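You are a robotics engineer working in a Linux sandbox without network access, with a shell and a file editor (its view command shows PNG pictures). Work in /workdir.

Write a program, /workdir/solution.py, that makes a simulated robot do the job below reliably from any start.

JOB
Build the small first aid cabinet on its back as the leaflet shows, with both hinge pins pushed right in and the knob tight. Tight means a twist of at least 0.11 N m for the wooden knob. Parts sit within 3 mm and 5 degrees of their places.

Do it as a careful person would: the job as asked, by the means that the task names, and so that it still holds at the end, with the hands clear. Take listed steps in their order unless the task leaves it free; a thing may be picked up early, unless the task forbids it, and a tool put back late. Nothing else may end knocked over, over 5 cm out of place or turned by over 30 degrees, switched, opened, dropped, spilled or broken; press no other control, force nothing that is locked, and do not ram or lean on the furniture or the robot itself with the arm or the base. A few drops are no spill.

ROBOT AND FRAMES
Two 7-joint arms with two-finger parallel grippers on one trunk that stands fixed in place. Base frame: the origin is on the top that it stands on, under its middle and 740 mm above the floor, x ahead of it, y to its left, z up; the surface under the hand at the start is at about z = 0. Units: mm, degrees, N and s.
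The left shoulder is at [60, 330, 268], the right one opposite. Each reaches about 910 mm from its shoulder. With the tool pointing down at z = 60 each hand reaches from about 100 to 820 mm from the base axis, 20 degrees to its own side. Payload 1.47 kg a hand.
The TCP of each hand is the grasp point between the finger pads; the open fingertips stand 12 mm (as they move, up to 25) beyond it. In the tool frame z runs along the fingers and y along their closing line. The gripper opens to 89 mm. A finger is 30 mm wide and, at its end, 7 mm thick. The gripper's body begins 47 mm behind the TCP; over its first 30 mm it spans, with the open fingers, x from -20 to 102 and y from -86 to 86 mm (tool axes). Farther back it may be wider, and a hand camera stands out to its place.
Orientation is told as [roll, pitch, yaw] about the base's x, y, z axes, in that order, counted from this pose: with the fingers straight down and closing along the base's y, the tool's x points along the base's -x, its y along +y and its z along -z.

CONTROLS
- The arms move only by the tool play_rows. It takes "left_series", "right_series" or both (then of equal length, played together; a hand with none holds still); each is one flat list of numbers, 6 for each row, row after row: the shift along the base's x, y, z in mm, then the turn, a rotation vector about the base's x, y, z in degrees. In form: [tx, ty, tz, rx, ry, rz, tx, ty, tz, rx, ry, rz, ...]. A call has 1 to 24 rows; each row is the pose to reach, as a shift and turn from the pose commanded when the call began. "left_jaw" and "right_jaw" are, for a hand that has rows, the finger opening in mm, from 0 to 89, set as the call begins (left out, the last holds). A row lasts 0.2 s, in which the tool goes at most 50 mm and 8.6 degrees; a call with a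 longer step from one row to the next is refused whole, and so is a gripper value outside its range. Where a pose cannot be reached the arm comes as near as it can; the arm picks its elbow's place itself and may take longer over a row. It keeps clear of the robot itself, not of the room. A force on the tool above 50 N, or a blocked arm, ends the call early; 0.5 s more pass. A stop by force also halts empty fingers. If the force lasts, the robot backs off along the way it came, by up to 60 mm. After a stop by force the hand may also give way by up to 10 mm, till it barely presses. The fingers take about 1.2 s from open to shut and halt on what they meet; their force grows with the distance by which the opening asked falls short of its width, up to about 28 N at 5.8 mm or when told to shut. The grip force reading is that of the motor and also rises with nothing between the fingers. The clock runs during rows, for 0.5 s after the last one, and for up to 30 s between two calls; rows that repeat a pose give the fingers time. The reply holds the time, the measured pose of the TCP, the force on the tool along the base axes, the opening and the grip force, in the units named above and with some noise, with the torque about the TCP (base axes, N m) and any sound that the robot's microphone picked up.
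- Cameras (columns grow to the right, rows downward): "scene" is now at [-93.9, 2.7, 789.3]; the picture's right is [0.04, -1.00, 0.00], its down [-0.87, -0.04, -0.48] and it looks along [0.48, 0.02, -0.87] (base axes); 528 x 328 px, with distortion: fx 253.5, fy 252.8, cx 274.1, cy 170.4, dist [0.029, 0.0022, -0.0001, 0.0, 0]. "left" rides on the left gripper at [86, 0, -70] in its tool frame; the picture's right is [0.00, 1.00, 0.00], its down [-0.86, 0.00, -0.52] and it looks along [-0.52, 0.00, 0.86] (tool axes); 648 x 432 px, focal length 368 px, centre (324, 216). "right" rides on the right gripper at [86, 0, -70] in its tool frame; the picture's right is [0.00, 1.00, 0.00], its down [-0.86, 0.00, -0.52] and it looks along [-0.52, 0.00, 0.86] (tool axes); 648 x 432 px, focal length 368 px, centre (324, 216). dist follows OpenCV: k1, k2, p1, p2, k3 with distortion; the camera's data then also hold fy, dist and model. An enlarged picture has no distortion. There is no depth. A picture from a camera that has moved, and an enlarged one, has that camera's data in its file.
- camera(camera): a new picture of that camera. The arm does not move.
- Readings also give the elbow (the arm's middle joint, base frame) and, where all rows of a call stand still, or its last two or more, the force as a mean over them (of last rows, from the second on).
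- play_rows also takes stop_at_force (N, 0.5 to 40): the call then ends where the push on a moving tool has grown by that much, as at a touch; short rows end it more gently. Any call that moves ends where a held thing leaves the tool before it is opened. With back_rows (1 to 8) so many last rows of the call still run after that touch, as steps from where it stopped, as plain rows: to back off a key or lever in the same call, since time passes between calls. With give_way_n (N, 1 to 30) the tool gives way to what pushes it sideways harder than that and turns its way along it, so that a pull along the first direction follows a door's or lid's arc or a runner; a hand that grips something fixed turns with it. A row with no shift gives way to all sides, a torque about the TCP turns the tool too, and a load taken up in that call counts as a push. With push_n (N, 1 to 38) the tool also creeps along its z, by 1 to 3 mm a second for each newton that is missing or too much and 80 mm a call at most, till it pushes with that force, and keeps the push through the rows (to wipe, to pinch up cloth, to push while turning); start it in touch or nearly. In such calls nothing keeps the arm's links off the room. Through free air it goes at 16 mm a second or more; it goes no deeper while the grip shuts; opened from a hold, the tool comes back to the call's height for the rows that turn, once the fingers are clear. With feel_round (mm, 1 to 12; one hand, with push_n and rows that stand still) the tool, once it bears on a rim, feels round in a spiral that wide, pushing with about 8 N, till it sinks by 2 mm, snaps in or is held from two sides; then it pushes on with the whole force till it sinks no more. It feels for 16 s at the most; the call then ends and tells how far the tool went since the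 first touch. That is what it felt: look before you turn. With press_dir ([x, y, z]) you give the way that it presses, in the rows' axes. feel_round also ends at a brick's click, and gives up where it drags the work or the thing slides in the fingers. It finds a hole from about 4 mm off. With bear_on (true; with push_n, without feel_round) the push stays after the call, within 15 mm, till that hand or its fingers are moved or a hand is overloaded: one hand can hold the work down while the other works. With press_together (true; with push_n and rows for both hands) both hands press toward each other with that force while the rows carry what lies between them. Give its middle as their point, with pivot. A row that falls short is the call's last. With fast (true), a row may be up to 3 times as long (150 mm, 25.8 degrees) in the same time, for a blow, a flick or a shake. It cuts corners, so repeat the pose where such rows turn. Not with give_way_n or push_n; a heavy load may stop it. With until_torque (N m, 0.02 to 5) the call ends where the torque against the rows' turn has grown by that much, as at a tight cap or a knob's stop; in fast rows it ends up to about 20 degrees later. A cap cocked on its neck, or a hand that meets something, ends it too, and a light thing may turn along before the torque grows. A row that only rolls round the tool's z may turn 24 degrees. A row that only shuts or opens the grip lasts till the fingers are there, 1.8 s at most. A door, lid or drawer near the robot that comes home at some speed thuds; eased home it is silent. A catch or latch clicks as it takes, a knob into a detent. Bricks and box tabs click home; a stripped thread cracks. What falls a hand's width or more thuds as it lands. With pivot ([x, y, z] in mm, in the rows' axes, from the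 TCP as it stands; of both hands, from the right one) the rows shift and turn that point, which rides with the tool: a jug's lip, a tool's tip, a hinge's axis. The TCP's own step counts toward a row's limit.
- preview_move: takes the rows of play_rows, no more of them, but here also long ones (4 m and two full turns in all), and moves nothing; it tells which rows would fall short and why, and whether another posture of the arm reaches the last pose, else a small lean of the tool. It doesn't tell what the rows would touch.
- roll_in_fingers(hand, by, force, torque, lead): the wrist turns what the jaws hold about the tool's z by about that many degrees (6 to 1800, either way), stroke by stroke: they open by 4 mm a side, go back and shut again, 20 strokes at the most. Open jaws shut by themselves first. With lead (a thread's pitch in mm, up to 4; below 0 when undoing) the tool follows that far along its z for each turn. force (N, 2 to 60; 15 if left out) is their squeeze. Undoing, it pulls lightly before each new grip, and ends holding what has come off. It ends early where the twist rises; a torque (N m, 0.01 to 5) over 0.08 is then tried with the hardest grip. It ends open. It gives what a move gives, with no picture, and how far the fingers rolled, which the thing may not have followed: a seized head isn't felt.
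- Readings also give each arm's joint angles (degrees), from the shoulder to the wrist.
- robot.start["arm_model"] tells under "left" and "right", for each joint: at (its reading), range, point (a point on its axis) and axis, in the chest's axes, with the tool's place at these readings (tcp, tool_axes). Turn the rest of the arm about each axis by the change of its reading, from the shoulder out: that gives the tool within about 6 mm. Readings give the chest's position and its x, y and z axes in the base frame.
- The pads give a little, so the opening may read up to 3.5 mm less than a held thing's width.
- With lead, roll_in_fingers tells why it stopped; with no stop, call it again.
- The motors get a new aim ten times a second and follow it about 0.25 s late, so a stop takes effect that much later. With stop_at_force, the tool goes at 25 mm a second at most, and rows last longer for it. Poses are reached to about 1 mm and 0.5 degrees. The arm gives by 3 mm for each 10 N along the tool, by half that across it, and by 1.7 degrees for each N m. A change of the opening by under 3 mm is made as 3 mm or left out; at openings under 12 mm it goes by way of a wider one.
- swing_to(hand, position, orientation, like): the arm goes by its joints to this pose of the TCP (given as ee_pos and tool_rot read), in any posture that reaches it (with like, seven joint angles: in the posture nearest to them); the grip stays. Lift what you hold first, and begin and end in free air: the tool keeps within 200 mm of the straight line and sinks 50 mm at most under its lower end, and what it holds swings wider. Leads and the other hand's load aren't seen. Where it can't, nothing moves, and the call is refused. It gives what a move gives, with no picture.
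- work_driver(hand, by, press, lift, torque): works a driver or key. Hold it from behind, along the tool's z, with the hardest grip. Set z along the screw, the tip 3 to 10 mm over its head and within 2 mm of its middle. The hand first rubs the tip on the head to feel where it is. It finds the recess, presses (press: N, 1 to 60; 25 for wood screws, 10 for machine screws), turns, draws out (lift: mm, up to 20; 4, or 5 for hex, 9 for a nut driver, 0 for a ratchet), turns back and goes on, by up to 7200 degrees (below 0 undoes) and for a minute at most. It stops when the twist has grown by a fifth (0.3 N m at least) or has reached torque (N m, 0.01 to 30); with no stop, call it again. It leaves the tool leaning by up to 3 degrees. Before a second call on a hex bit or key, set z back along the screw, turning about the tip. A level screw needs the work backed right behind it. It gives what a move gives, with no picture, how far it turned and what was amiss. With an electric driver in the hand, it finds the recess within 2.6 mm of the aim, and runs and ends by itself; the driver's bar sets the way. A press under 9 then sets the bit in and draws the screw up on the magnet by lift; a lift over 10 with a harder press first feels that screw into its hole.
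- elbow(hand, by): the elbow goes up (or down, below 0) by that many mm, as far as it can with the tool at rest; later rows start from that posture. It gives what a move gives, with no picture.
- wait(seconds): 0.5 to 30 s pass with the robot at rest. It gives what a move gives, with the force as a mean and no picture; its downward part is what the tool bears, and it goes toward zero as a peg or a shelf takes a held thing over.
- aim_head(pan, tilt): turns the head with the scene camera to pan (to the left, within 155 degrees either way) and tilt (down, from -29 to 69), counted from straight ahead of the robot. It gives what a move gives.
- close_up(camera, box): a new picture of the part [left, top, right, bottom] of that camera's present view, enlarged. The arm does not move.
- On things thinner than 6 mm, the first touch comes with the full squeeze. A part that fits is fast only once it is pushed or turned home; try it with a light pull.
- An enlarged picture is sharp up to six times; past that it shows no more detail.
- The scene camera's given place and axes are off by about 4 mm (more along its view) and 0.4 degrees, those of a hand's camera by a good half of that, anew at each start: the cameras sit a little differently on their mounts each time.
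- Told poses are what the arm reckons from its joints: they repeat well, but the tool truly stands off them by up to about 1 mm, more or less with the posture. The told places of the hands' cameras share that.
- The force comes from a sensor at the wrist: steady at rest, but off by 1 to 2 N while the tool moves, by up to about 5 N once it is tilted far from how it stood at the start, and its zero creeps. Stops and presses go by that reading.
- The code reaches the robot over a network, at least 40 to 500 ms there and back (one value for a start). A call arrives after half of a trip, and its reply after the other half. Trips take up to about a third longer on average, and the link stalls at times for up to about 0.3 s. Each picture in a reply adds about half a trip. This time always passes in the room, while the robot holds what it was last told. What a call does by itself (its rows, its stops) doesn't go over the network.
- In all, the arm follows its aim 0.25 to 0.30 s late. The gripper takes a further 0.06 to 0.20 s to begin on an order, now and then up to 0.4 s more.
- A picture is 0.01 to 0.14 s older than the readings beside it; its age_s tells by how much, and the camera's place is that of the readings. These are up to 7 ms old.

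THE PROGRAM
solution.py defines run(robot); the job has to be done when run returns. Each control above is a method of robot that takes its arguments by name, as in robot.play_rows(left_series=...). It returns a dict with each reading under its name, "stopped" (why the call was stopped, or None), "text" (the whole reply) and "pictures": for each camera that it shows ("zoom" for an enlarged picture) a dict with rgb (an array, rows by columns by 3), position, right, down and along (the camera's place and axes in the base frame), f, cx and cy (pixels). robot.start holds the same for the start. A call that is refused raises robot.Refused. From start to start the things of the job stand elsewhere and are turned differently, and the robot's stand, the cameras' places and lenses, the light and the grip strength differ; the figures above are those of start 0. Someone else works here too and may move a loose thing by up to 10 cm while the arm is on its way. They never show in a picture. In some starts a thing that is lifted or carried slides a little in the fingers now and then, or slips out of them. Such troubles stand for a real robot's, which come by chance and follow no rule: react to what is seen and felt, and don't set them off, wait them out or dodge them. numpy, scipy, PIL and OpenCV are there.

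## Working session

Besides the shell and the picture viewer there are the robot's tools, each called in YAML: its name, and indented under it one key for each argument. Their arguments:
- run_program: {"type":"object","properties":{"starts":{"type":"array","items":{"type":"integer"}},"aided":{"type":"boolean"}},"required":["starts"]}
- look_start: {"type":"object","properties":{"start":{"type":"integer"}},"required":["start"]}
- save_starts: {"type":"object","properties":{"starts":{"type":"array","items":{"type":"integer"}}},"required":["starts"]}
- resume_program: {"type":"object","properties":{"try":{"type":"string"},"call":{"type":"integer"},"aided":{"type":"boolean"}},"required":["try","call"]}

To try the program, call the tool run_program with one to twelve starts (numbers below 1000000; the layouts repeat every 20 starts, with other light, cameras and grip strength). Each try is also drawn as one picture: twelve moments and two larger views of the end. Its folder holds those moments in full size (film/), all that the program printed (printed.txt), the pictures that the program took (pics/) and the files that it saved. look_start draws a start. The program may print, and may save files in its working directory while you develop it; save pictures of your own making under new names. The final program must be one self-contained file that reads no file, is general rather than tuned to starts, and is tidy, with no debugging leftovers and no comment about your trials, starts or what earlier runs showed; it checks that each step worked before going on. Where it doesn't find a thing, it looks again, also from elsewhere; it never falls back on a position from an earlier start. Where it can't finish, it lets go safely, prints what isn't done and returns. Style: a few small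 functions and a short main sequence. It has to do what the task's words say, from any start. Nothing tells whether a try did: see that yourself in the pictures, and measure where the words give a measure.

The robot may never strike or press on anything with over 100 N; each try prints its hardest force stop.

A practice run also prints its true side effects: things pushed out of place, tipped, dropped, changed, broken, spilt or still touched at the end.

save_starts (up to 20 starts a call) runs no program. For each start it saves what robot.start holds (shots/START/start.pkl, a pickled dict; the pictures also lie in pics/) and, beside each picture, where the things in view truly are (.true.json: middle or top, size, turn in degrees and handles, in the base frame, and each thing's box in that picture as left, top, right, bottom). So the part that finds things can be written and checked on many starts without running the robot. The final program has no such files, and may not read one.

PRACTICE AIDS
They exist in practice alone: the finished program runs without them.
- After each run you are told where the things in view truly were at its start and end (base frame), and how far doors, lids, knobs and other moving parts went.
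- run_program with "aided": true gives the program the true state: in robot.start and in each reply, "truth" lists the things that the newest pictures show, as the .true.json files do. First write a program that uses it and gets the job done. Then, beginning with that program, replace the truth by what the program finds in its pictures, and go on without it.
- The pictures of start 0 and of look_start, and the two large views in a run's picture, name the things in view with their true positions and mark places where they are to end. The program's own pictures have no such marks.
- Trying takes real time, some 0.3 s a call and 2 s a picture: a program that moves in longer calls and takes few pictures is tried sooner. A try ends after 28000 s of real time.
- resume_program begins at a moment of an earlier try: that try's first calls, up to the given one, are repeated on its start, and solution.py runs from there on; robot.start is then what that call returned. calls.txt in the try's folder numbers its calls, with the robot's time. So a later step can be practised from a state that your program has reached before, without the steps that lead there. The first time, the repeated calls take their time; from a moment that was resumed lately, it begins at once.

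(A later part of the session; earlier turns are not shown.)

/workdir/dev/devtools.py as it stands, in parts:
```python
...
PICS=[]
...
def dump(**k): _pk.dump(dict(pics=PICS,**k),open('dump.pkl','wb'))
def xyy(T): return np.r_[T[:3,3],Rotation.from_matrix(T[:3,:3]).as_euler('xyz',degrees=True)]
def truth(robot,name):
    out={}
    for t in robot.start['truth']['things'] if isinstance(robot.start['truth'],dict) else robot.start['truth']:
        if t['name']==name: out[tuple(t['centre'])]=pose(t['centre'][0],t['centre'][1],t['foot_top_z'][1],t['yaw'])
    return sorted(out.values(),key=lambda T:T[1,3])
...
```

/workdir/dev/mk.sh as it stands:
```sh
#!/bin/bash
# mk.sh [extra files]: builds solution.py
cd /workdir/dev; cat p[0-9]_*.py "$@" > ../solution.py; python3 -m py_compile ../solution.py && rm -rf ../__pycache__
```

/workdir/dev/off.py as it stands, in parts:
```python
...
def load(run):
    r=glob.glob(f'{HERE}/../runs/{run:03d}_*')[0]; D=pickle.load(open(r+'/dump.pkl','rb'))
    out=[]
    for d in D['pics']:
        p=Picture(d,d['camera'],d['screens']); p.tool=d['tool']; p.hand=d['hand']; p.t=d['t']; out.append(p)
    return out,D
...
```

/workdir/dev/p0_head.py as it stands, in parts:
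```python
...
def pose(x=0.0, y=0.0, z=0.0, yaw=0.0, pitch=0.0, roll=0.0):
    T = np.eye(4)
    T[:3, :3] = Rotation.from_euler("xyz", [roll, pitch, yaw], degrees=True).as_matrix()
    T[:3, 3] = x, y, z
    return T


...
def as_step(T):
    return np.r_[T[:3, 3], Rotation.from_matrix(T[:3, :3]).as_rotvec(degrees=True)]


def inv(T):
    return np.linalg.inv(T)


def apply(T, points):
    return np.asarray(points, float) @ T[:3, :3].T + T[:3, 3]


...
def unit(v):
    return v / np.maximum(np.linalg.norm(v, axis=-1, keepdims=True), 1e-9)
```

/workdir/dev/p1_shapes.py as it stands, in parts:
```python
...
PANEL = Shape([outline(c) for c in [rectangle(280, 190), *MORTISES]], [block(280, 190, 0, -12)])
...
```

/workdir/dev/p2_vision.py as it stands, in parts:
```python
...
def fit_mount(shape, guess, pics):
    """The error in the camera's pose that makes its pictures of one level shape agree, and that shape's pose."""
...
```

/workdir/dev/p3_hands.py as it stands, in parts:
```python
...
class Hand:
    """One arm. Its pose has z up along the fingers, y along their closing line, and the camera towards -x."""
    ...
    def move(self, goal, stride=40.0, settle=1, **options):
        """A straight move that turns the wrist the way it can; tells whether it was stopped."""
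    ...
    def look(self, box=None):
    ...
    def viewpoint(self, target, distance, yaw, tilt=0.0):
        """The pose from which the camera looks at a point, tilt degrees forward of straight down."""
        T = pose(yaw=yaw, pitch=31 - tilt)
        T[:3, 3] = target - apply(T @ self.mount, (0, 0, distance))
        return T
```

```bash
cd /workdir/dev; python3 - <<'E'
import pickle
for s in range(0,20,2):
    d=pickle.load(open(f'../shots/{s}/start.pkl','rb')); print(s,d['left_ee_pos'],d['left_tool_rot'],d['right_ee_pos'],d['right_tool_rot'],d['chest position'],d['arm_model']['left']['point'][0], d['pictures']['left']['f'],d['pictures']['right']['f'])
E
cat > t7.py <<'E'
def alltruth(robot,t,out):
    for t in t['things'] if isinstance(t,dict) else t: out[(t['name'],tuple(t['centre']))]=t
def run(robot):
    L,R=Hand(robot,'left'),Hand(robot,'right'); TR={}
    _cam=robot.camera
    def cam(**k):
        r=_cam(**k); alltruth(robot,r['truth'],TR); return r
    robot.camera=cam
    panel=truth(robot,'cabinet back panel')[0]
    R.move(R.viewpoint((380,-400,0),440,-180,15),settle=2)
    for h in (L,R):
        s=h.side
        h.move(h.viewpoint((330,0,0),440,90*s,10),settle=2); h.look()
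        pics=[]
        for yaw,tilt,x,y,d in [(45,5,-60,0,340),(45,25,70,30,300),(130,15,0,60,280),(180,25,-70,0,300),(180,10,70,-20,330),(240,20,0,-50,300)]:
            h.move(h.viewpoint(apply(panel,(x*s,y,0)),d,yaw*s,tilt),settle=2); pics.append(h.look())
        error,panel=fit_mount(PANEL,panel,pics); h.mount=h.mount@error
        for p in pics: PICS[p.n]['camera']=p.camera
        print('cal',h.name,as_step(error),xyy(panel))
        if h is R:
            for v in [((200,-20,0),400,-90,10),((220,-20,0),400,-180,25)]:
                h.move(h.viewpoint(*v),settle=2); h.look()
            for x,y,yaw in [(99,63,-90),(99,63,90),(84,-42,-90),(84,-42,90),(130,170,-90),(126,-178,-90)]:
                G=pose(x,y,26.5,yaw); rows=[]
                for T in (pose(z=200)@G,G):
                    rows+=list(np.r_[T[:3,3]-h.aim[:3,3],as_step(T@inv(h.aim))[3:]])
                r=robot.preview_move(right_series=rows); print(x,y,yaw,{k:v for k,v in r.items() if k!='truth'})
        for v in ([((340,330,0),440,90,10),((340,330,0),440,180,15)] if h is L else [((380,-400,0),440,-90,10),((260,-440,0),300,-180,15),((380,-400,0),440,-180,15)]):
            h.move(h.viewpoint(*v),settle=2); h.look()
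    dump(truth=list(TR.values()))
E
./mk.sh devtools.py t_common.py t7.py
```

```text
0 [390.0, 318.4, 279.7] [0.0, -0.1, 0.0] [386.6, -63.2, 304.5] [0.0, 0.0, -0.1] [0.0, -0.0, 268.0] [60.0, 330.0, 0.0] 367.9 367.9
2 [348.1, 179.1, 344.0] [0.0, 0.0, 0.0] [423.8, -185.7, 239.8] [0.0, 0.1, -0.1] [-0.1, 0.0, 268.1] [60.0, 330.0, 0.0] 367.9 367.9
4 [387.1, 59.3, 313.2] [0.0, 0.0, 0.0] [426.4, -245.2, 318.1] [0.1, 0.1, -0.1] [-0.0, -0.2, 268.1] [60.0, 330.0, 0.0] 367.9 367.9
6 [410.0, 214.1, 282.0] [0.0, -0.1, 0.0] [455.3, -82.7, 259.8] [0.0, 0.0, 0.0] [-0.1, 0.1, 268.0] [60.0, 330.0, 0.0] 367.9 367.9
8 [301.5, 649.6, 258.3] [0.1, 0.0, -0.1] [441.8, -137.9, 239.8] [0.0, 0.0, 0.0] [0.2, 0.0, 267.8] [60.0, 330.0, 0.0] 367.9 367.9
10 [411.6, 211.6, 326.0] [0.0, -0.1, 0.0] [483.5, -92.1, 315.9] [0.0, 0.0, -0.1] [-0.1, 0.0, 268.1] [60.0, 330.0, 0.0] 367.9 367.9
12 [380.0, 263.1, 339.7] [0.1, -0.2, 0.0] [382.7, -83.2, 313.7] [0.0, 0.0, -0.1] [0.1, 0.1, 268.1] [60.0, 330.0, 0.0] 367.9 367.9
14 [360.3, 290.2, 346.3] [0.0, 0.0, 0.0] [375.9, -108.8, 315.3] [0.0, 0.1, 0.0] [-0.1, 0.0, 267.9] [60.0, 330.0, 0.0] 367.9 367.9
16 [381.8, 261.5, 289.1] [0.0, 0.0, 0.0] [382.0, -88.1, 344.2] [0.0, 0.0, -0.1] [0.1, -0.1, 268.1] [60.0, 330.0, 0.0] 367.9 367.9
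18 [387.7, 253.7, 319.8] [0.0, -0.2, 0.0] [451.3, -101.9, 275.7] [0.0, 0.0, 0.0] [0.0, -0.1, 268.0] [60.0, 330.0, 0.0] 367.9 367.9
```

run_program:
  starts: [2,4,6,9,13,17,19]
  aided: true

```text
start 2: the program ran to its end; ended at 85 s after 52 calls; force stops 0; side effects: none; picture: runs/017_start2/film.png
truly, at the start (base frame, mm): cabinet back panel middle [400.0, 5.0, 6.0], turned -96.0 degrees; hinge side middle [321.0, 252.0, 47.0], turned -176.0 degrees; plain side middle [324.0, 201.0, 41.0], turned -176.0 degrees; end board middle [310.0, 421.0, 46.0], turned -86.0 degrees; grooved shelf middle [316.0, 333.0, 42.0], turned -86.0 degrees; end board middle [313.0, 377.0, 46.0], turned -86.0 degrees; grooved shelf middle [318.0, 289.0, 42.0], turned -86.0 degrees; divider middle [286.0, -448.0, 30.0], turned 21.0 degrees; guard rail middle [160.0, 69.0, 6.0], turned 13.0 degrees; guard rail middle [177.0, -116.0, 6.0], turned -21.0 degrees; guard rail middle [233.0, 75.0, 6.0], turned -3.0 degrees; glazed cabinet door middle [371.0, -275.0, 30.0], turned 179.0 degrees; wooden knob middle [385.0, -442.0, 15.0], turned -107.0 degrees; door rest middle [371.0, -282.0, 9.0], turned -1.0 degrees; leaflet middle [632.0, -15.0, 133.0], turned -90.0 degrees; board stand middle [317.0, 311.0, 15.0], turned -86.0 degrees
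truly, at the end (base frame, mm): cabinet back panel middle [400.0, 5.0, 6.0], turned -96.0 degrees; hinge side middle [321.0, 252.0, 47.0], turned -176.0 degrees; plain side middle [324.0, 201.0, 41.0], turned -176.0 degrees; end board middle [310.0, 421.0, 46.0], turned -86.0 degrees; grooved shelf middle [316.0, 333.0, 42.0], turned -86.0 degrees; end board middle [313.0, 377.0, 46.0], turned -86.0 degrees; grooved shelf middle [318.0, 289.0, 42.0], turned -86.0 degrees; divider middle [286.0, -448.0, 30.0], turned 21.0 degrees; guard rail middle [160.0, 69.0, 6.0], turned 13.0 degrees; guard rail middle [177.0, -116.0, 6.0], turned -21.0 degrees; guard rail middle [233.0, 75.0, 6.0], turned -3.0 degrees; glazed cabinet door middle [371.0, -275.0, 30.0], turned 179.0 degrees; hinge pin middle [155.0, -497.0, 13.0], turned -69.0 degrees; hinge pin middle [197.0, -481.0, 13.0], turned -69.0 degrees; wooden knob middle [385.0, -442.0, 15.0], turned -107.0 degrees; board stand middle [317.0, 311.0, 15.0], turned -86.0 degrees
cal left [ 1.    0.78  6.02  0.11  0.07 -0.  ] [399.94   4.53  12.36  -0.01  -0.02 -96.3 ]
cal right [-0.59  0.73  0.35 -0.06 -0.03 -0.1 ] [399.77   4.56  12.21  -0.01  -0.02 -96.16]
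99 63 -90 {'stopped': None, 'text': 'every row is in reach', 'every row is in reach': '', 'pictures': {}}
99 63 90 {'stopped': None, 'text': 'every row is in reach', 'every row is in reach': '', 'pictures': {}}
84 -42 -90 {'stopped': None, 'text': "right hand would fall short: row 2 (row 2: the arm would meet the robot's body; short by 36.0 mm and 0.0 degrees; no clear posture reaches the last pose from here)", 'right hand would fall short': "row 2 (row 2: the arm would meet the robot's body; short by 36.0 mm and 0.0 degrees; no clear posture reaches the last pose from here)", 'pictures': {}}
84 -42 90 {'stopped': None, 'text': "right hand would fall short: row 2 (row 2: the arm would meet the robot's body; short by 36.0 mm and 0.0 degrees; no clear posture reaches the last pose from here)", 'right hand would fall short': "row 2 (row 2: the arm would meet the robot's body; short by 36.0 mm and 0.0 degrees; no clear posture reaches the last pose from here)", 'pictures': {}}
130 170 -90 {'stopped': None, 'text': 'every row is in reach', 'every row is in reach': '', 'pictures': {}}
126 -178 -90 {'stopped': None, 'text': 'right hand would fall short: row 2 (row 2: joint 2, 4 at its end (1 is at the shoulder); short by 30.0 mm and 0.0 degrees; another posture of the arm reaches the last pose)', 'right hand would fall short': 'row 2 (row 2: joint 2, 4 at its end (1 is at the shoulder); short by 30.0 mm and 0.0 degrees; another posture of the arm reaches the last pose)', 'pictures': {}}

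start 4: the program ran to its end; ended at 87 s after 52 calls; force stops 0; side effects: none; picture: runs/017_start4/film.png
truly, at the start (base frame, mm): cabinet back panel middle [381.0, -75.0, 6.0], turned -92.0 degrees; hinge side middle [295.0, 208.0, 47.0], turned 163.0 degrees; plain side middle [280.0, 160.0, 41.0], turned 163.0 degrees; end board middle [345.0, 370.0, 46.0], turned -107.0 degrees; grooved shelf middle [319.0, 286.0, 42.0], turned -107.0 degrees; end board middle [332.0, 328.0, 46.0], turned -107.0 degrees; grooved shelf middle [306.0, 244.0, 42.0], turned -107.0 degrees; divider middle [303.0, -513.0, 30.0], turned -3.0 degrees; guard rail middle [145.0, -48.0, 6.0], turned -9.0 degrees; guard rail middle [188.0, -230.0, 6.0], turned -2.0 degrees; guard rail middle [224.0, -59.0, 6.0], turned -1.0 degrees; glazed cabinet door middle [367.0, -344.0, 30.0], turned -179.0 degrees; wooden knob middle [593.0, -488.0, 15.0], turned -67.0 degrees; door rest middle [367.0, -350.0, 9.0], turned 1.0 degrees; leaflet middle [629.0, -80.0, 133.0], turned -90.0 degrees; board stand middle [312.0, 265.0, 15.0], turned -107.0 degrees
truly, at the end (base frame, mm): cabinet back panel middle [381.0, -75.0, 6.0], turned -92.0 degrees; hinge side middle [295.0, 208.0, 47.0], turned 163.0 degrees; plain side middle [280.0, 160.0, 41.0], turned 163.0 degrees; end board middle [345.0, 370.0, 46.0], turned -107.0 degrees; grooved shelf middle [319.0, 286.0, 42.0], turned -107.0 degrees; end board middle [332.0, 328.0, 46.0], turned -107.0 degrees; grooved shelf middle [306.0, 244.0, 42.0], turned -107.0 degrees; divider middle [303.0, -513.0, 30.0], turned -3.0 degrees; guard rail middle [145.0, -48.0, 6.0], turned -9.0 degrees; guard rail middle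 [188.0, -230.0, 6.0], turned -2.0 degrees; guard rail middle [224.0, -59.0, 6.0], turned -1.0 degrees; glazed cabinet door middle [367.0, -344.0, 30.0], turned -179.0 degrees; hinge pin middle [163.0, -507.0, 13.0], turned -93.0 degrees; hinge pin middle [208.0, -509.0, 13.0], turned -93.0 degrees; wooden knob middle [593.0, -488.0, 15.0], turned -67.0 degrees; door rest middle [367.0, -350.0, 9.0], turned 1.0 degrees
cal left [-4.55  0.92  5.57  0.21 -0.13  0.02] [380.88 -74.73  12.1    0.     0.03 -91.98]
cal right [ 0.02  0.82  0.45  0.04  0.17 -0.24] [381.05 -74.24  12.06  -0.01   0.07 -91.94]
99 63 -90 {'stopped': None, 'text': 'every row is in reach', 'every row is in reach': '', 'pictures': {}}
99 63 90 {'stopped': None, 'text': 'every row is in reach', 'every row is in reach': '', 'pictures': {}}
84 -42 -90 {'stopped': None, 'text': "right hand would fall short: row 2 (row 2: the arm would meet the robot's body; short by 36.0 mm and 0.0 degrees; no clear posture reaches the last pose from here)", 'right hand would fall short': "row 2 (row 2: the arm would meet the robot's body; short by 36.0 mm and 0.0 degrees; no clear posture reaches the last pose from here)", 'pictures': {}}
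84 -42 90 {'stopped': None, 'text': "right hand would fall short: row 2 (row 2: the arm would meet the robot's body; short by 36.0 mm and 0.0 degrees; no clear posture reaches the last pose from here)", 'right hand would fall short': "row 2 (row 2: the arm would meet the robot's body; short by 36.0 mm and 0.0 degrees; no clear posture reaches the last pose from here)", 'pictures': {}}
130 170 -90 {'stopped': None, 'text': 'every row is in reach', 'every row is in reach': '', 'pictures': {}}
126 -178 -90 {'stopped': None, 'text': 'right hand would fall short: row 2 (row 2: joint 2, 4 at its end (1 is at the shoulder); short by 31.0 mm and 0.0 degrees; another posture of the arm reaches the last pose)', 'right hand would fall short': 'row 2 (row 2: joint 2, 4 at its end (1 is at the shoulder); short by 31.0 mm and 0.0 degrees; another posture of the arm reaches the last pose)', 'pictures': {}}

start 6: the program ran to its end; ended at 97 s after 52 calls; force stops 0; side effects: none; picture: runs/017_start6/film.png
truly, at the start (base frame, mm): cabinet back panel middle [399.0, 51.0, 6.0], turned -81.0 degrees; hinge side middle [398.0, 303.0, 47.0], turned -180.0 degrees; plain side middle [398.0, 252.0, 41.0], turned -180.0 degrees; end board middle [397.0, 472.0, 46.0], turned -90.0 degrees; grooved shelf middle [397.0, 384.0, 42.0], turned -90.0 degrees; end board middle [397.0, 428.0, 46.0], turned -90.0 degrees; grooved shelf middle [397.0, 340.0, 42.0], turned -90.0 degrees; divider middle [355.0, -398.0, 30.0], turned 13.0 degrees; guard rail middle [177.0, 169.0, 6.0], turned 11.0 degrees; guard rail middle [186.0, -141.0, 6.0], turned -4.0 degrees; guard rail middle [222.0, -31.0, 6.0], turned 1.0 degrees; glazed cabinet door middle [374.0, -243.0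, 30.0], turned -178.0 degrees; hinge pin middle [218.0, -429.0, 13.0], turned -77.0 degrees; hinge pin middle [262.0, -419.0, 13.0], turned -77.0 degrees; wooden knob middle [486.0, -386.0, 15.0], turned -99.0 degrees; leaflet middle [629.0, 20.0, 133.0], turned -90.0 degrees
truly, at the end (base frame, mm): cabinet back panel middle [399.0, 51.0, 6.0], turned -81.0 degrees; hinge side middle [398.0, 303.0, 47.0], turned -180.0 degrees; plain side middle [398.0, 252.0, 41.0], turned -180.0 degrees; end board middle [397.0, 472.0, 46.0], turned -90.0 degrees; grooved shelf middle [397.0, 384.0, 42.0], turned -90.0 degrees; end board middle [397.0, 428.0, 46.0], turned -90.0 degrees; grooved shelf middle [397.0, 340.0, 42.0], turned -90.0 degrees; divider middle [355.0, -398.0, 30.0], turned 13.0 degrees; guard rail middle [177.0, 169.0, 6.0], turned 11.0 degrees; guard rail middle [186.0, -141.0, 6.0], turned -4.0 degrees; guard rail middle [222.0, -31.0, 6.0], turned 1.0 degrees; glazed cabinet door middle [374.0, -243.0, 30.0], turned -178.0 degrees; hinge pin middle [218.0, -429.0, 13.0], turned -77.0 degrees; hinge pin middle [262.0, -419.0, 13.0], turned -77.0 degrees; wooden knob middle [486.0, -386.0, 15.0], turned -99.0 degrees; board stand middle [397.0, 362.0, 15.0], turned -90.0 degrees
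.4 ] [398.75  50.89  11.88   0.    -0.01 -80.83]
cal right [ 3.85  2.   -2.11 -0.4   0.19 -0.03] [398.56  51.71  11.79   0.    -0.02 -80.64]
99 63 -90 {'stopped': None, 'text': 'right hand would fall short: row 1, 2 (row 1: the arm would meet the other arm; short by 62.0 mm and 23.0 degrees; another posture of the arm reaches the last pose)', 'right hand would fall short': 'row 1, 2 (row 1: the arm would meet the other arm; short by 62.0 mm and 23.0 degrees; another posture of the arm reaches the last pose)', 'pictures': {}}
99 63 90 {'stopped': None, 'text': 'right hand would fall short: row 1, 2 (row 1: the arm would meet the other arm; short by 66.0 mm and 25.0 degrees; another posture of the arm reaches the last pose)', 'right hand would fall short': 'row 1, 2 (row 1: the arm would meet the other arm; short by 66.0 mm and 25.0 degrees; another posture of the arm reaches the last pose)', 'pictures': {}}
84 -42 -90 {'stopped': None, 'text': "right hand would fall short: row 2 (row 2: the arm would meet the robot's body; short by 36.0 mm and 0.0 degrees; no clear posture reaches the last pose from here)", 'right hand would fall short': "row 2 (row 2: the arm would meet the robot's body; short by 36.0 mm and 0.0 degrees; no clear posture reaches the last pose from here)", 'pictures': {}}
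84 -42 90 {'stopped': None, 'text': "right hand would fall short: row 2 (row 2: the arm would meet the robot's body; short by 36.0 mm and 0.0 degrees; no clear posture reaches the last pose from here)", 'right hand would fall short': "row 2 (row 2: the arm would meet the robot's body; short by 36.0 mm and 0.0 degrees; no clear posture reaches the last pose from here)", 'pictures': {}}
130 170 -90 {'stopped': None, 'text': 'right hand would fall short: row 1, 2 (row 1: the arm would meet the other arm; short by 105.0 mm and 36.0 degrees; another posture of the arm reaches the last pose)', 'right hand would fall short': 'row 1, 2 (row 1: the arm would meet the other arm; short by 105.0 mm and 36.0 degrees; another posture of the arm reaches the last pose)', 'pictures': {}}
126 -178 -90 {'stopped': None, 'text': 'right hand would fall short: row 2 (row 2: joint 2, 4 at its end (1 is at the shoulder); short by 30.0 mm and 0.0 degrees; another posture of the arm reaches the last pose)', 'right hand would fall short': 'row 2 (row 2: joint 2, 4 at its end (1 is at the shoulder); short by 30.0 mm and 0.0 degrees; another posture of the arm reaches the last pose)', 'pictures': {}}

start 9: the program ran to its end; ended at 83 s after 53 calls; force stops 0; side effects: none; picture: runs/017_start9/film.png
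truly, at the start (base frame, mm): cabinet back panel middle [367.0, 45.0, 6.0], turned -88.0 degrees; hinge side middle [339.0, 307.0, 47.0], turned 168.0 degrees; plain side middle [328.0, 257.0, 41.0], turned 168.0 degrees; end board middle [373.0, 472.0, 46.0], turned -102.0 degrees; grooved shelf middle [355.0, 386.0, 42.0], turned -102.0 degrees; end board middle [364.0, 429.0, 46.0], turned -102.0 degrees; grooved shelf middle [346.0, 343.0, 42.0], turned -102.0 degrees; divider middle [367.0, -418.0, 30.0], turned -13.0 degrees; guard rail middle [141.0, 31.0, 6.0], turned 10.0 degrees; guard rail middle [193.0, -109.0, 6.0], turned 2.0 degrees; guard rail middle [239.0, 28.0, 6.0], turned 4.0 degrees; glazed cabinet door middle [360.0, -238.0, 30.0], turned 180.0 degrees; wooden knob middle [496.0, -375.0, 15.0], turned -109.0 degrees; board stand middle [351.0, 365.0, 15.0], turned -102.0 degrees; leaflet middle [633.0, 37.0, 133.0], turned -90.0 degrees; short glazing bead middle [415.0, 560.0, 9.0], turned -90.0 degrees
truly, at the end (base frame, mm): cabinet back panel middle [367.0, 45.0, 6.0], turned -88.0 degrees; hinge side middle [339.0, 307.0, 47.0], turned 168.0 degrees; plain side middle [328.0, 257.0, 41.0], turned 168.0 degrees; end board middle [373.0, 472.0, 46.0], turned -102.0 degrees; grooved shelf middle [355.0, 386.0, 42.0], turned -102.0 degrees; end board middle [364.0, 429.0, 46.0], turned -102.0 degrees; grooved shelf middle [346.0, 343.0, 42.0], turned -102.0 degrees; divider middle [367.0, -418.0, 30.0], turned -13.0 degrees; guard rail middle [141.0, 31.0, 6.0], turned 10.0 degrees; guard rail middle [193.0, -109.0, 6.0], turned 2.0 degrees; guard rail middle [239.0, 28.0, 6.0], turned 4.0 degrees; glazed cabinet door middle [360.0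, -238.0, 30.0], turned 180.0 degrees; hinge pin middle [231.0, -387.0, 13.0], turned -103.0 degrees; hinge pin middle [274.0, -397.0, 13.0], turned -103.0 degrees; wooden knob middle [496.0, -375.0, 15.0], turned -109.0 degrees; board stand middle [351.0, 365.0, 15.0], turned -102.0 degrees
cal left [ 1.46 -0.28  1.75  0.19 -0.06  0.08] [366.88  45.22  12.07  -0.01  -0.02 -88.27]
cal right [-0.79 -0.58 -2.85 -0.08 -0.16  0.28] [367.35  45.68  12.1    0.    -0.01 -88.01]
99 63 -90 {'stopped': None, 'text': 'every row is in reach', 'every row is in reach': '', 'pictures': {}}
99 63 90 {'stopped': None, 'text': 'every row is in reach', 'every row is in reach': '', 'pictures': {}}
84 -42 -90 {'stopped': None, 'text': "right hand would fall short: row 2 (row 2: the arm would meet the robot's body; short by 38.0 mm and 0.0 degrees; no clear posture reaches the last pose from here)", 'right hand would fall short': "row 2 (row 2: the arm would meet the robot's body; short by 38.0 mm and 0.0 degrees; no clear posture reaches the last pose from here)", 'pictures': {}}
84 -42 90 {'stopped': None, 'text': "right hand would fall short: row 2 (row 2: the arm would meet the robot's body; short by 36.0 mm and 0.0 degrees; no clear posture reaches the last pose from here)", 'right hand would fall short': "row 2 (row 2: the arm would meet the robot's body; short by 36.0 mm and 0.0 degrees; no clear posture reaches the last pose from here)", 'pictures': {}}
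130 170 -90 {'stopped': None, 'text': 'every row is in reach', 'every row is in reach': '', 'pictures': {}}
126 -178 -90 {'stopped': None, 'text': 'right hand would fall short: row 2 (row 2: joint 2, 4 at its end (1 is at the shoulder); short by 26.0 mm and 0.0 degrees; another posture of the arm reaches the last pose)', 'right hand would fall short': 'row 2 (row 2: joint 2, 4 at its end (1 is at the shoulder); short by 26.0 mm and 0.0 degrees; another posture of the arm reaches the last pose)', 'pictures': {}}

start 13: the program ran to its end; ended at 83 s after 52 calls; force stops 0; side effects: none; picture: runs/017_start13/film.png
truly, at the start (base frame, mm): cabinet back panel middle [405.0, -68.0, 6.0], turned -97.0 degrees; hinge side middle [303.0, 207.0, 47.0], turned 164.0 degrees; plain side middle [289.0, 158.0, 41.0], turned 164.0 degrees; end board middle [351.0, 369.0, 46.0], turned -106.0 degrees; grooved shelf middle [326.0, 285.0, 42.0], turned -106.0 degrees; end board middle [339.0, 327.0, 46.0], turned -106.0 degrees; grooved shelf middle [314.0, 242.0, 42.0], turned -106.0 degrees; divider middle [347.0, -571.0, 30.0], turned -35.0 degrees; guard rail middle [130.0, -51.0, 6.0], turned -18.0 degrees; guard rail middle [196.0, -194.0, 6.0], turned -2.0 degrees; guard rail middle [223.0, 0.0, 6.0], turned -13.0 degrees; glazed cabinet door middle [374.0, -338.0, 30.0], turned 179.0 degrees; wooden knob middle [547.0, -500.0, 15.0], turned -105.0 degrees; leaflet middle [629.0, -80.0, 133.0], turned -90.0 degrees; door rest middle [374.0, -344.0, 9.0], turned -1.0 degrees; board stand middle [320.0, 263.0, 15.0], turned -106.0 degrees
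truly, at the end (base frame, mm): cabinet back panel middle [405.0, -68.0, 6.0], turned -97.0 degrees; hinge side middle [303.0, 207.0, 47.0], turned 164.0 degrees; plain side middle [289.0, 158.0, 41.0], turned 164.0 degrees; end board middle [351.0, 369.0, 46.0], turned -106.0 degrees; grooved shelf middle [326.0, 285.0, 42.0], turned -106.0 degrees; end board middle [339.0, 327.0, 46.0], turned -106.0 degrees; grooved shelf middle [314.0, 242.0, 42.0], turned -106.0 degrees; divider middle [347.0, -571.0, 30.0], turned -35.0 degrees; guard rail middle [130.0, -51.0, 6.0], turned -18.0 degrees; guard rail middle [196.0, -194.0, 6.0], turned -2.0 degrees; guard rail middle [223.0, 0.0, 6.0], turned -13.0 degrees; glazed cabinet door middle [374.0, -338.0, 30.0], turned 179.0 degrees; hinge pin middle [232.0, -492.0, 13.0], turned -125.0 degrees; hinge pin middle [269.0, -517.0, 13.0], turned -125.0 degrees; wooden knob middle [547.0, -500.0, 15.0], turned -105.0 degrees; door rest middle [374.0, -344.0, 9.0], turned -1.0 degrees
cal left [-0.94 -0.21  2.25  0.09 -0.05  0.26] [404.82 -67.42  12.05  -0.    -0.01 -97.18]
cal right [ 1.36  1.09 -2.09 -0.12  0.01  0.02] [403.63 -67.7   12.05  -0.03  -0.02 -97.14]
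99 63 -90 {'stopped': None, 'text': 'every row is in reach', 'every row is in reach': '', 'pictures': {}}
99 63 90 {'stopped': None, 'text': 'every row is in reach', 'every row is in reach': '', 'pictures': {}}
84 -42 -90 {'stopped': None, 'text': 'right hand would fall short: row 2 (row 2: joint 1, 2 at its end (1 is at the shoulder); short by 76.0 mm and 0.0 degrees; no clear posture reaches the last pose from here)', 'right hand would fall short': 'row 2 (row 2: joint 1, 2 at its end (1 is at the shoulder); short by 76.0 mm and 0.0 degrees; no clear posture reaches the last pose from here)', 'pictures': {}}
84 -42 90 {'stopped': None, 'text': 'right hand would fall short: row 2 (row 2: joint 1, 2 at its end (1 is at the shoulder); short by 76.0 mm and 0.0 degrees; no clear posture reaches the last pose from here)', 'right hand would fall short': 'row 2 (row 2: joint 1, 2 at its end (1 is at the shoulder); short by 76.0 mm and 0.0 degrees; no clear posture reaches the last pose from here)', 'pictures': {}}
130 170 -90 {'stopped': None, 'text': 'every row is in reach', 'every row is in reach': '', 'pictures': {}}
126 -178 -90 {'stopped': None, 'text': 'right hand would fall short: row 2 (row 2: joint 1, 2 at its end (1 is at the shoulder); short by 105.0 mm and 0.0 degrees; another posture of the arm reaches the last pose)', 'right hand would fall short': 'row 2 (row 2: joint 1, 2 at its end (1 is at the shoulder); short by 105.0 mm and 0.0 degrees; another posture of the arm reaches the last pose)', 'pictures': {}}

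start 17: the program ran to its end; ended at 77 s after 52 calls; force stops 0; side effects: none; picture: runs/017_start17/film.png
truly, at the start (base frame, mm): cabinet back panel middle [385.0, -55.0, 6.0], turned -93.0 degrees; hinge side middle [273.0, 192.0, 47.0], turned 170.0 degrees; plain side middle [264.0, 142.0, 41.0], turned 170.0 degrees; end board middle [302.0, 358.0, 46.0], turned -100.0 degrees; grooved shelf middle [287.0, 272.0, 42.0], turned -100.0 degrees; end board middle [295.0, 315.0, 46.0], turned -100.0 degrees; grooved shelf middle [280.0, 228.0, 42.0], turned -100.0 degrees; divider middle [261.0, -555.0, 30.0], turned -35.0 degrees; guard rail middle [141.0, -16.0, 6.0], turned -15.0 degrees; guard rail middle [174.0, -205.0, 6.0], turned -9.0 degrees; guard rail middle [218.0, -15.0, 6.0], turned 7.0 degrees; glazed cabinet door middle [366.0, -323.0, 30.0], turned -179.0 degrees; wooden knob middle [514.0, -501.0, 15.0], turned -74.0 degrees; leaflet middle [624.0, -84.0, 133.0], turned -89.0 degrees; door rest middle [366.0, -329.0, 9.0], turned 1.0 degrees; board stand middle [283.0, 250.0, 15.0], turned -100.0 degrees
truly, at the end (base frame, mm): cabinet back panel middle [385.0, -55.0, 6.0], turned -93.0 degrees; hinge side middle [273.0, 192.0, 47.0], turned 170.0 degrees; plain side middle [264.0, 142.0, 41.0], turned 170.0 degrees; end board middle [302.0, 358.0, 46.0], turned -100.0 degrees; grooved shelf middle [287.0, 272.0, 42.0], turned -100.0 degrees; end board middle [295.0, 315.0, 46.0], turned -100.0 degrees; grooved shelf middle [280.0, 228.0, 42.0], turned -100.0 degrees; divider middle [261.0, -555.0, 30.0], turned -35.0 degrees; guard rail middle [141.0, -16.0, 6.0], turned -15.0 degrees; guard rail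 middle [174.0, -205.0, 6.0], turned -9.0 degrees; guard rail middle [218.0, -15.0, 6.0], turned 7.0 degrees; glazed cabinet door middle [366.0, -323.0, 30.0], turned -179.0 degrees; hinge pin middle [147.0, -474.0, 13.0], turned -125.0 degrees; hinge pin middle [183.0, -500.0, 13.0], turned -125.0 degrees; wooden knob middle [514.0, -501.0, 15.0], turned -74.0 degrees; door rest middle [366.0, -329.0, 9.0], turned 1.0 degrees
cal left [-0.52  0.64  2.   -0.17 -0.16  0.13] [384.75 -54.03  12.29   0.    -0.02 -92.46]
cal right [ 0.77  0.7  -5.26  0.09 -0.31  0.07] [384.64 -55.18  12.24  -0.    -0.04 -92.85]
99 63 -90 {'stopped': None, 'text': 'every row is in reach', 'every row is in reach': '', 'pictures': {}}
99 63 90 {'stopped': None, 'text': 'every row is in reach', 'every row is in reach': '', 'pictures': {}}
84 -42 -90 {'stopped': None, 'text': "right hand would fall short: row 2 (row 2: the arm would meet the robot's body; short by 36.0 mm and 0.0 degrees; no clear posture reaches the last pose from here)", 'right hand would fall short': "row 2 (row 2: the arm would meet the robot's body; short by 36.0 mm and 0.0 degrees; no clear posture reaches the last pose from here)", 'pictures': {}}
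84 -42 90 {'stopped': None, 'text': "right hand would fall short: row 2 (row 2: the arm would meet the robot's body; short by 36.0 mm and 0.0 degrees; no clear posture reaches the last pose from here)", 'right hand would fall short': "row 2 (row 2: the arm would meet the robot's body; short by 36.0 mm and 0.0 degrees; no clear posture reaches the last pose from here)", 'pictures': {}}
130 170 -90 {'stopped': None, 'text': 'every row is in reach', 'every row is in reach': '', 'pictures': {}}
126 -178 -90 {'stopped': None, 'text': 'right hand would fall short: row 2 (row 2: joint 2, 4 at its end (1 is at the shoulder); short by 26.0 mm and 0.0 degrees; another posture of the arm reaches the last pose)', 'right hand would fall short': 'row 2 (row 2: joint 2, 4 at its end (1 is at the shoulder); short by 26.0 mm and 0.0 degrees; another posture of the arm reaches the last pose)', 'pictures': {}}

start 19: the program ran to its end; ended at 95 s after 52 calls; force stops 0; side effects: none; picture: runs/017_start19/film.png
truly, at the start (base frame, mm): cabinet back panel middle [316.0, -19.0, 6.0], turned -90.0 degrees; hinge side middle [258.0, 239.0, 47.0], turned -172.0 degrees; plain side middle [265.0, 188.0, 41.0], turned -172.0 degrees; end board middle [234.0, 406.0, 46.0], turned -82.0 degrees; grooved shelf middle [246.0, 319.0, 42.0], turned -82.0 degrees; end board middle [240.0, 363.0, 46.0], turned -82.0 degrees; grooved shelf middle [253.0, 275.0, 42.0], turned -82.0 degrees; divider middle [320.0, -449.0, 30.0], turned -5.0 degrees; guard rail middle [99.0, 63.0, 6.0], turned 5.0 degrees; guard rail middle [126.0, -178.0, 6.0], turned 3.0 degrees; guard rail middle [170.0, -52.0, 6.0], turned 9.0 degrees; glazed cabinet door middle [313.0, -276.0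, 30.0], turned 179.0 degrees; hinge pin middle [225.0, -440.0, 13.0], turned -95.0 degrees; wooden knob middle [497.0, -360.0, 15.0], turned -109.0 degrees; leaflet middle [579.0, -30.0, 133.0], turned -90.0 degrees; door rest middle [312.0, -283.0, 9.0], turned -1.0 degrees
truly, at the end (base frame, mm): cabinet back panel middle [316.0, -19.0, 6.0], turned -90.0 degrees; hinge side middle [258.0, 239.0, 47.0], turned -172.0 degrees; plain side middle [265.0, 188.0, 41.0], turned -172.0 degrees; end board middle [234.0, 406.0, 46.0], turned -82.0 degrees; grooved shelf middle [246.0, 319.0, 42.0], turned -82.0 degrees; end board middle [240.0, 363.0, 46.0], turned -82.0 degrees; grooved shelf middle [253.0, 275.0, 42.0], turned -82.0 degrees; divider middle [320.0, -449.0, 30.0], turned -5.0 degrees; guard rail middle [99.0, 63.0, 6.0], turned 5.0 degrees; guard rail middle [126.0, -178.0, 6.0], turned 3.0 degrees; guard rail middle [170.0, -52.0, 6.0], turned 9.0 degrees; glazed cabinet door middle [313.0, -276.0, 30.0], turned 179.0 degrees; hinge pin middle [180.0, -436.0, 13.0], turned -95.0 degrees; hinge pin middle [225.0, -440.0, 13.0], turned -95.0 degrees; wooden knob middle [497.0, -360.0, 15.0], turned -109.0 degrees; board stand middle [249.0, 297.0, 15.0], turned -82.0 degrees
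cal left [ 1.41  0.86 -0.39  0.11 -0.08 -0.2 ] [315.34 -18.95  11.96  -0.03   0.01 -89.33]
cal right [-0.82  2.49  2.98 -0.29 -0.05  0.13] [315.64 -18.88  12.11  -0.01   0.01 -89.56]
99 63 -90 {'stopped': None, 'text': 'every row is in reach', 'every row is in reach': '', 'pictures': {}}
99 63 90 {'stopped': None, 'text': 'every row is in reach', 'every row is in reach': '', 'pictures': {}}
84 -42 -90 {'stopped': None, 'text': "right hand would fall short: row 2 (row 2: the arm would meet the robot's body; short by 38.0 mm and 0.0 degrees; no clear posture reaches the last pose from here)", 'right hand would fall short': "row 2 (row 2: the arm would meet the robot's body; short by 38.0 mm and 0.0 degrees; no clear posture reaches the last pose from here)", 'pictures': {}}
84 -42 90 {'stopped': None, 'text': "right hand would fall short: row 2 (row 2: the arm would meet the robot's body; short by 38.0 mm and 0.0 degrees; no clear posture reaches the last pose from here)", 'right hand would fall short': "row 2 (row 2: the arm would meet the robot's body; short by 38.0 mm and 0.0 degrees; no clear posture reaches the last pose from here)", 'pictures': {}}
130 170 -90 {'stopped': None, 'text': 'every row is in reach', 'every row is in reach': '', 'pictures': {}}
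126 -178 -90 {'stopped': None, 'text': 'right hand would fall short: row 2 (row 2: joint 2, 4 at its end (1 is at the shoulder); short by 29.0 mm and 0.0 degrees; another posture of the arm reaches the last pose)', 'right hand would fall short': 'row 2 (row 2: joint 2, 4 at its end (1 is at the shoulder); short by 29.0 mm and 0.0 degrees; another posture of the arm reaches the last pose)', 'pictures': {}}
```

```bash
cd /workdir/dev; cat > kin.py <<'E'
from off import *
from scipy.optimize import least_squares
S=pickle.load(open('../shots/0/start.pkl','rb'))
def fk(name,q):
    m=S['arm_model'][name]; T=np.eye(4); pts=[]
    for a,p,ax,v in zip(m['at'],m['point'],m['axis'],q):
        pts.append(apply(T,p)+[0,0,268])
        R=np.eye(4); R[:3,:3]=Rotation.from_rotvec(unit(np.array(ax))*(v-a),degrees=True).as_matrix()
        T=T@pose(*p)@R@pose(*-np.array(p))
    E=pose(*m['tcp']); E[:3,:3]=np.array(m['tool_axes']).T@np.diag([-1,1,-1])
    return pose(z=268)@T@E,pts
def ik(name,G,q0,fix=None):
    lo,hi=np.array(S['arm_model'][name]['range']).T
    def f(q):
        e=as_step(inv(G)@fk(name,q)[0])*[1,1,1,3,3,3]
        return np.r_[e,(q[2]-fix)*.3]
    r=least_squares(f,np.clip(q0,lo+1,hi-1),bounds=(lo,hi)); return r.x,np.abs(r.fun[:6]).max()
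if __name__=='__main__':
    for G in [pose(179,-424,33,-111),pose(126,-178,26.5,-87),pose(177,-466,33,-95),pose(130,-498,33,-125)]:
        print(xyy(G))
        az=np.degrees(np.arctan2(G[1,3]+330,G[0,3]-60))
        for q3 in (-120,-90,-70,-50,-30,0,30,50,70,90,120):
            q,e=ik('right',G,[az-q3,-70,q3,170,q3,90,-60],q3); print('  ',q3,q.round(),round(e,1),fk('right',q)[1][3].round())
E
python3 kin.py; python3 - <<'E'
import pickle,glob,numpy as np
for f in sorted(glob.glob('/workdir/runs/017_*/dump.pkl')):
    for t in pickle.load(open(f,'rb'))['truth']:
        if t['name']=='hinge pin':
            a=np.radians(t['yaw']); p=np.array(t['centre'][:2])+30*np.array([np.cos(a),np.sin(a)]); print(f[14:26],p.round(),np.hypot(p[0]-60,p[1]+330).round())
E
```

```text
[ 179. -424.   33.    0.    0. -111.]
   -120 [   5. -116.  -94.  181.  -90.  118.  -61.] 10.0 [-196. -407.  137.]
   -90 [   6. -115.  -92.  181.  -89.  117.  -61.] 10.0 [-198. -409.  143.]
   -70 [   6. -103.  -87.  181.  -85.  105.  -61.] 10.3 [-219. -413.  206.]
   -50 [  6. -91. -83. 181. -80.  94. -62.] 10.9 [-226. -412.  269.]
   -30 [  5. -80. -78. 181. -75.  83. -64.] 11.9 [-221. -405.  329.]
   0 [  2. -65. -69. 181. -66.  68. -67.] 14.2 [-195. -388.  410.]
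   30 [ -81.  -80.   78.  181.   75.   83. -151.] 11.3 [ 68. -39. 329.]
   50 [ -82.  -91.   82.  181.   80.   94. -153.] 10.5 [ 73. -33. 269.]
   70 [ -83. -103.   87.  181.   85.  105. -154.] 10.1 [ 77. -39. 206.]
   90 [ -83. -115.   92.  181.   89.  117. -154.] 10.0 [ 78. -61. 142.]
   120 [ -82. -116.   94.  181.   90.  118. -154.] 10.2 [ 76. -63. 137.]
[ 126.  -178.    26.5    0.     0.   -87. ]
   -120 [ 109. -116.  -98.  181.  -96.  117.   18.] 4.5 [ 195. -558.  133.]
   -90 [ 111. -100.  -91.  181.  -89.  101.   19.] 4.3 [ 211. -582.  217.]
   -70 [110. -81. -83. 181. -82.  82.  18.] 4.9 [ 208. -583.  320.]
   -50 [108. -67. -76. 181. -75.  68.  16.] 6.2 [ 192. -565.  395.]
   -30 [106. -56. -69. 181. -68.  58.  13.] 7.9 [ 171. -541.  447.]
   0 [ 33. -43.  56. 181.  54.  46. -59.] 9.7 [-113. -391.  502.]
   30 [ 27. -56.  69. 181.  68.  58. -66.] 6.9 [-170. -393.  446.]
   50 [ 25. -67.  76. 181.  75.  68. -69.] 5.6 [-202. -394.  395.]
   70 [ 23. -81.  83. 181.  82.  82. -71.] 4.7 [-226. -394.  320.]
   90 [  22. -100.   91.  181.   89.  101.  -72.] 4.3 [-227. -391.  217.]
   120 [  24. -116.   98.  181.   96.  117.  -71.] 4.9 [-199. -387.  133.]
[ 177. -466.   33.    0.    0.  -95.]
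   -120 [  -5. -116.  -96.  181.  -96.  116.  -89.] 1.2 [-205. -360.  135.]
   -90 [  -3. -104.  -90.  180.  -90.  104.  -88.] 0.0 [-227. -367.  198.]
   -70 [ -9. -65. -72. 181. -73.  64. -93.] 0.5 [-203. -339.  408.]
   -50 [-13. -53. -64. 181. -64.  53. -97.] 2.3 [-165. -328.  463.]
   -30 [ -17.  -45.  -55.  181.  -55.   46. -101.] 4.4 [-131. -317.  496.]
   0 [ -30.  -34.  -31.  181.  -31.   37. -115.] 8.9 [ -62. -290.  536.]
   30 [ -82.  -45.   55.  181.   55.   46. -167.] 4.3 [  76. -139.  496.]
   50 [ -86.  -53.   64.  181.   64.   53. -172.] 2.3 [  91. -107.  462.]
   70 [ -89.  -63.   71.  181.   72.   63. -175.] 0.7 [106. -75. 415.]
   90 [ -90.  -69.   75.  181.   75.   68. -175.] 1.4 [109. -61. 385.]
   120 [-167.    2.  120.  157.  175.  -24.   53.] 0.0 [  84. -371.  562.]
[ 130. -498.   33.    0.    0. -125.]
   -120 [ -22. -116.  -96.  180.  -96.  116.  -77.] 1.2 [-202. -282.  135.]
   -90 [ -20. -104.  -90.  179.  -90.  104.  -76.] 0.0 [-225. -282.  197.]
   -70 [-28. -60. -70. 181. -71.  60. -82.] 0.0 [-180. -257.  429.]
   -50 [-32. -50. -61. 181. -62.  50. -86.] 2.2 [-141. -258.  476.]
   -30 [-37. -43. -52. 181. -52.  44. -91.] 4.5 [-106. -259.  505.]
   0 [ -53.  -32.  -24.  181.  -23.   35. -108.] 9.9 [ -26. -252.  542.]
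   30 [ -98.  -43.   52.  181.   52.   44. -154.] 3.6 [ 126. -162.  505.]
   50 [-103.  -50.   61.  181.   62.   50. -159.] 1.8 [ 151. -137.  475.]
   70 [-107.  -60.   70.  181.   71.   60. -163.] 0.0 [ 178. -108.  428.]
   90 [-115. -104.   90.  179.   90.  104. -169.] 0.0 [227. -94. 197.]
   120 [-113. -116.   96.  180.   96.  116. -168.] 1.2 [ 210. -110.  135.]
017_start13/ [ 215. -517.] 242.0
017_start13/ [ 252. -542.] 286.0
017_start17/ [ 130. -499.] 182.0
017_start17/ [ 166. -525.] 221.0
017_start19/ [ 222. -470.] 214.0
017_start19/ [ 177. -466.] 180.0
017_start2/d [ 166. -525.] 222.0
017_start2/d [ 208. -509.] 232.0
017_start4/d [ 206. -539.] 255.0
017_start4/d [ 161. -537.] 230.0
017_start6/d [ 225. -458.] 209.0
017_start6/d [ 269. -448.] 240.0
017_start9/d [ 267. -426.] 229.0
017_start9/d [ 224. -416.] 186.0
```

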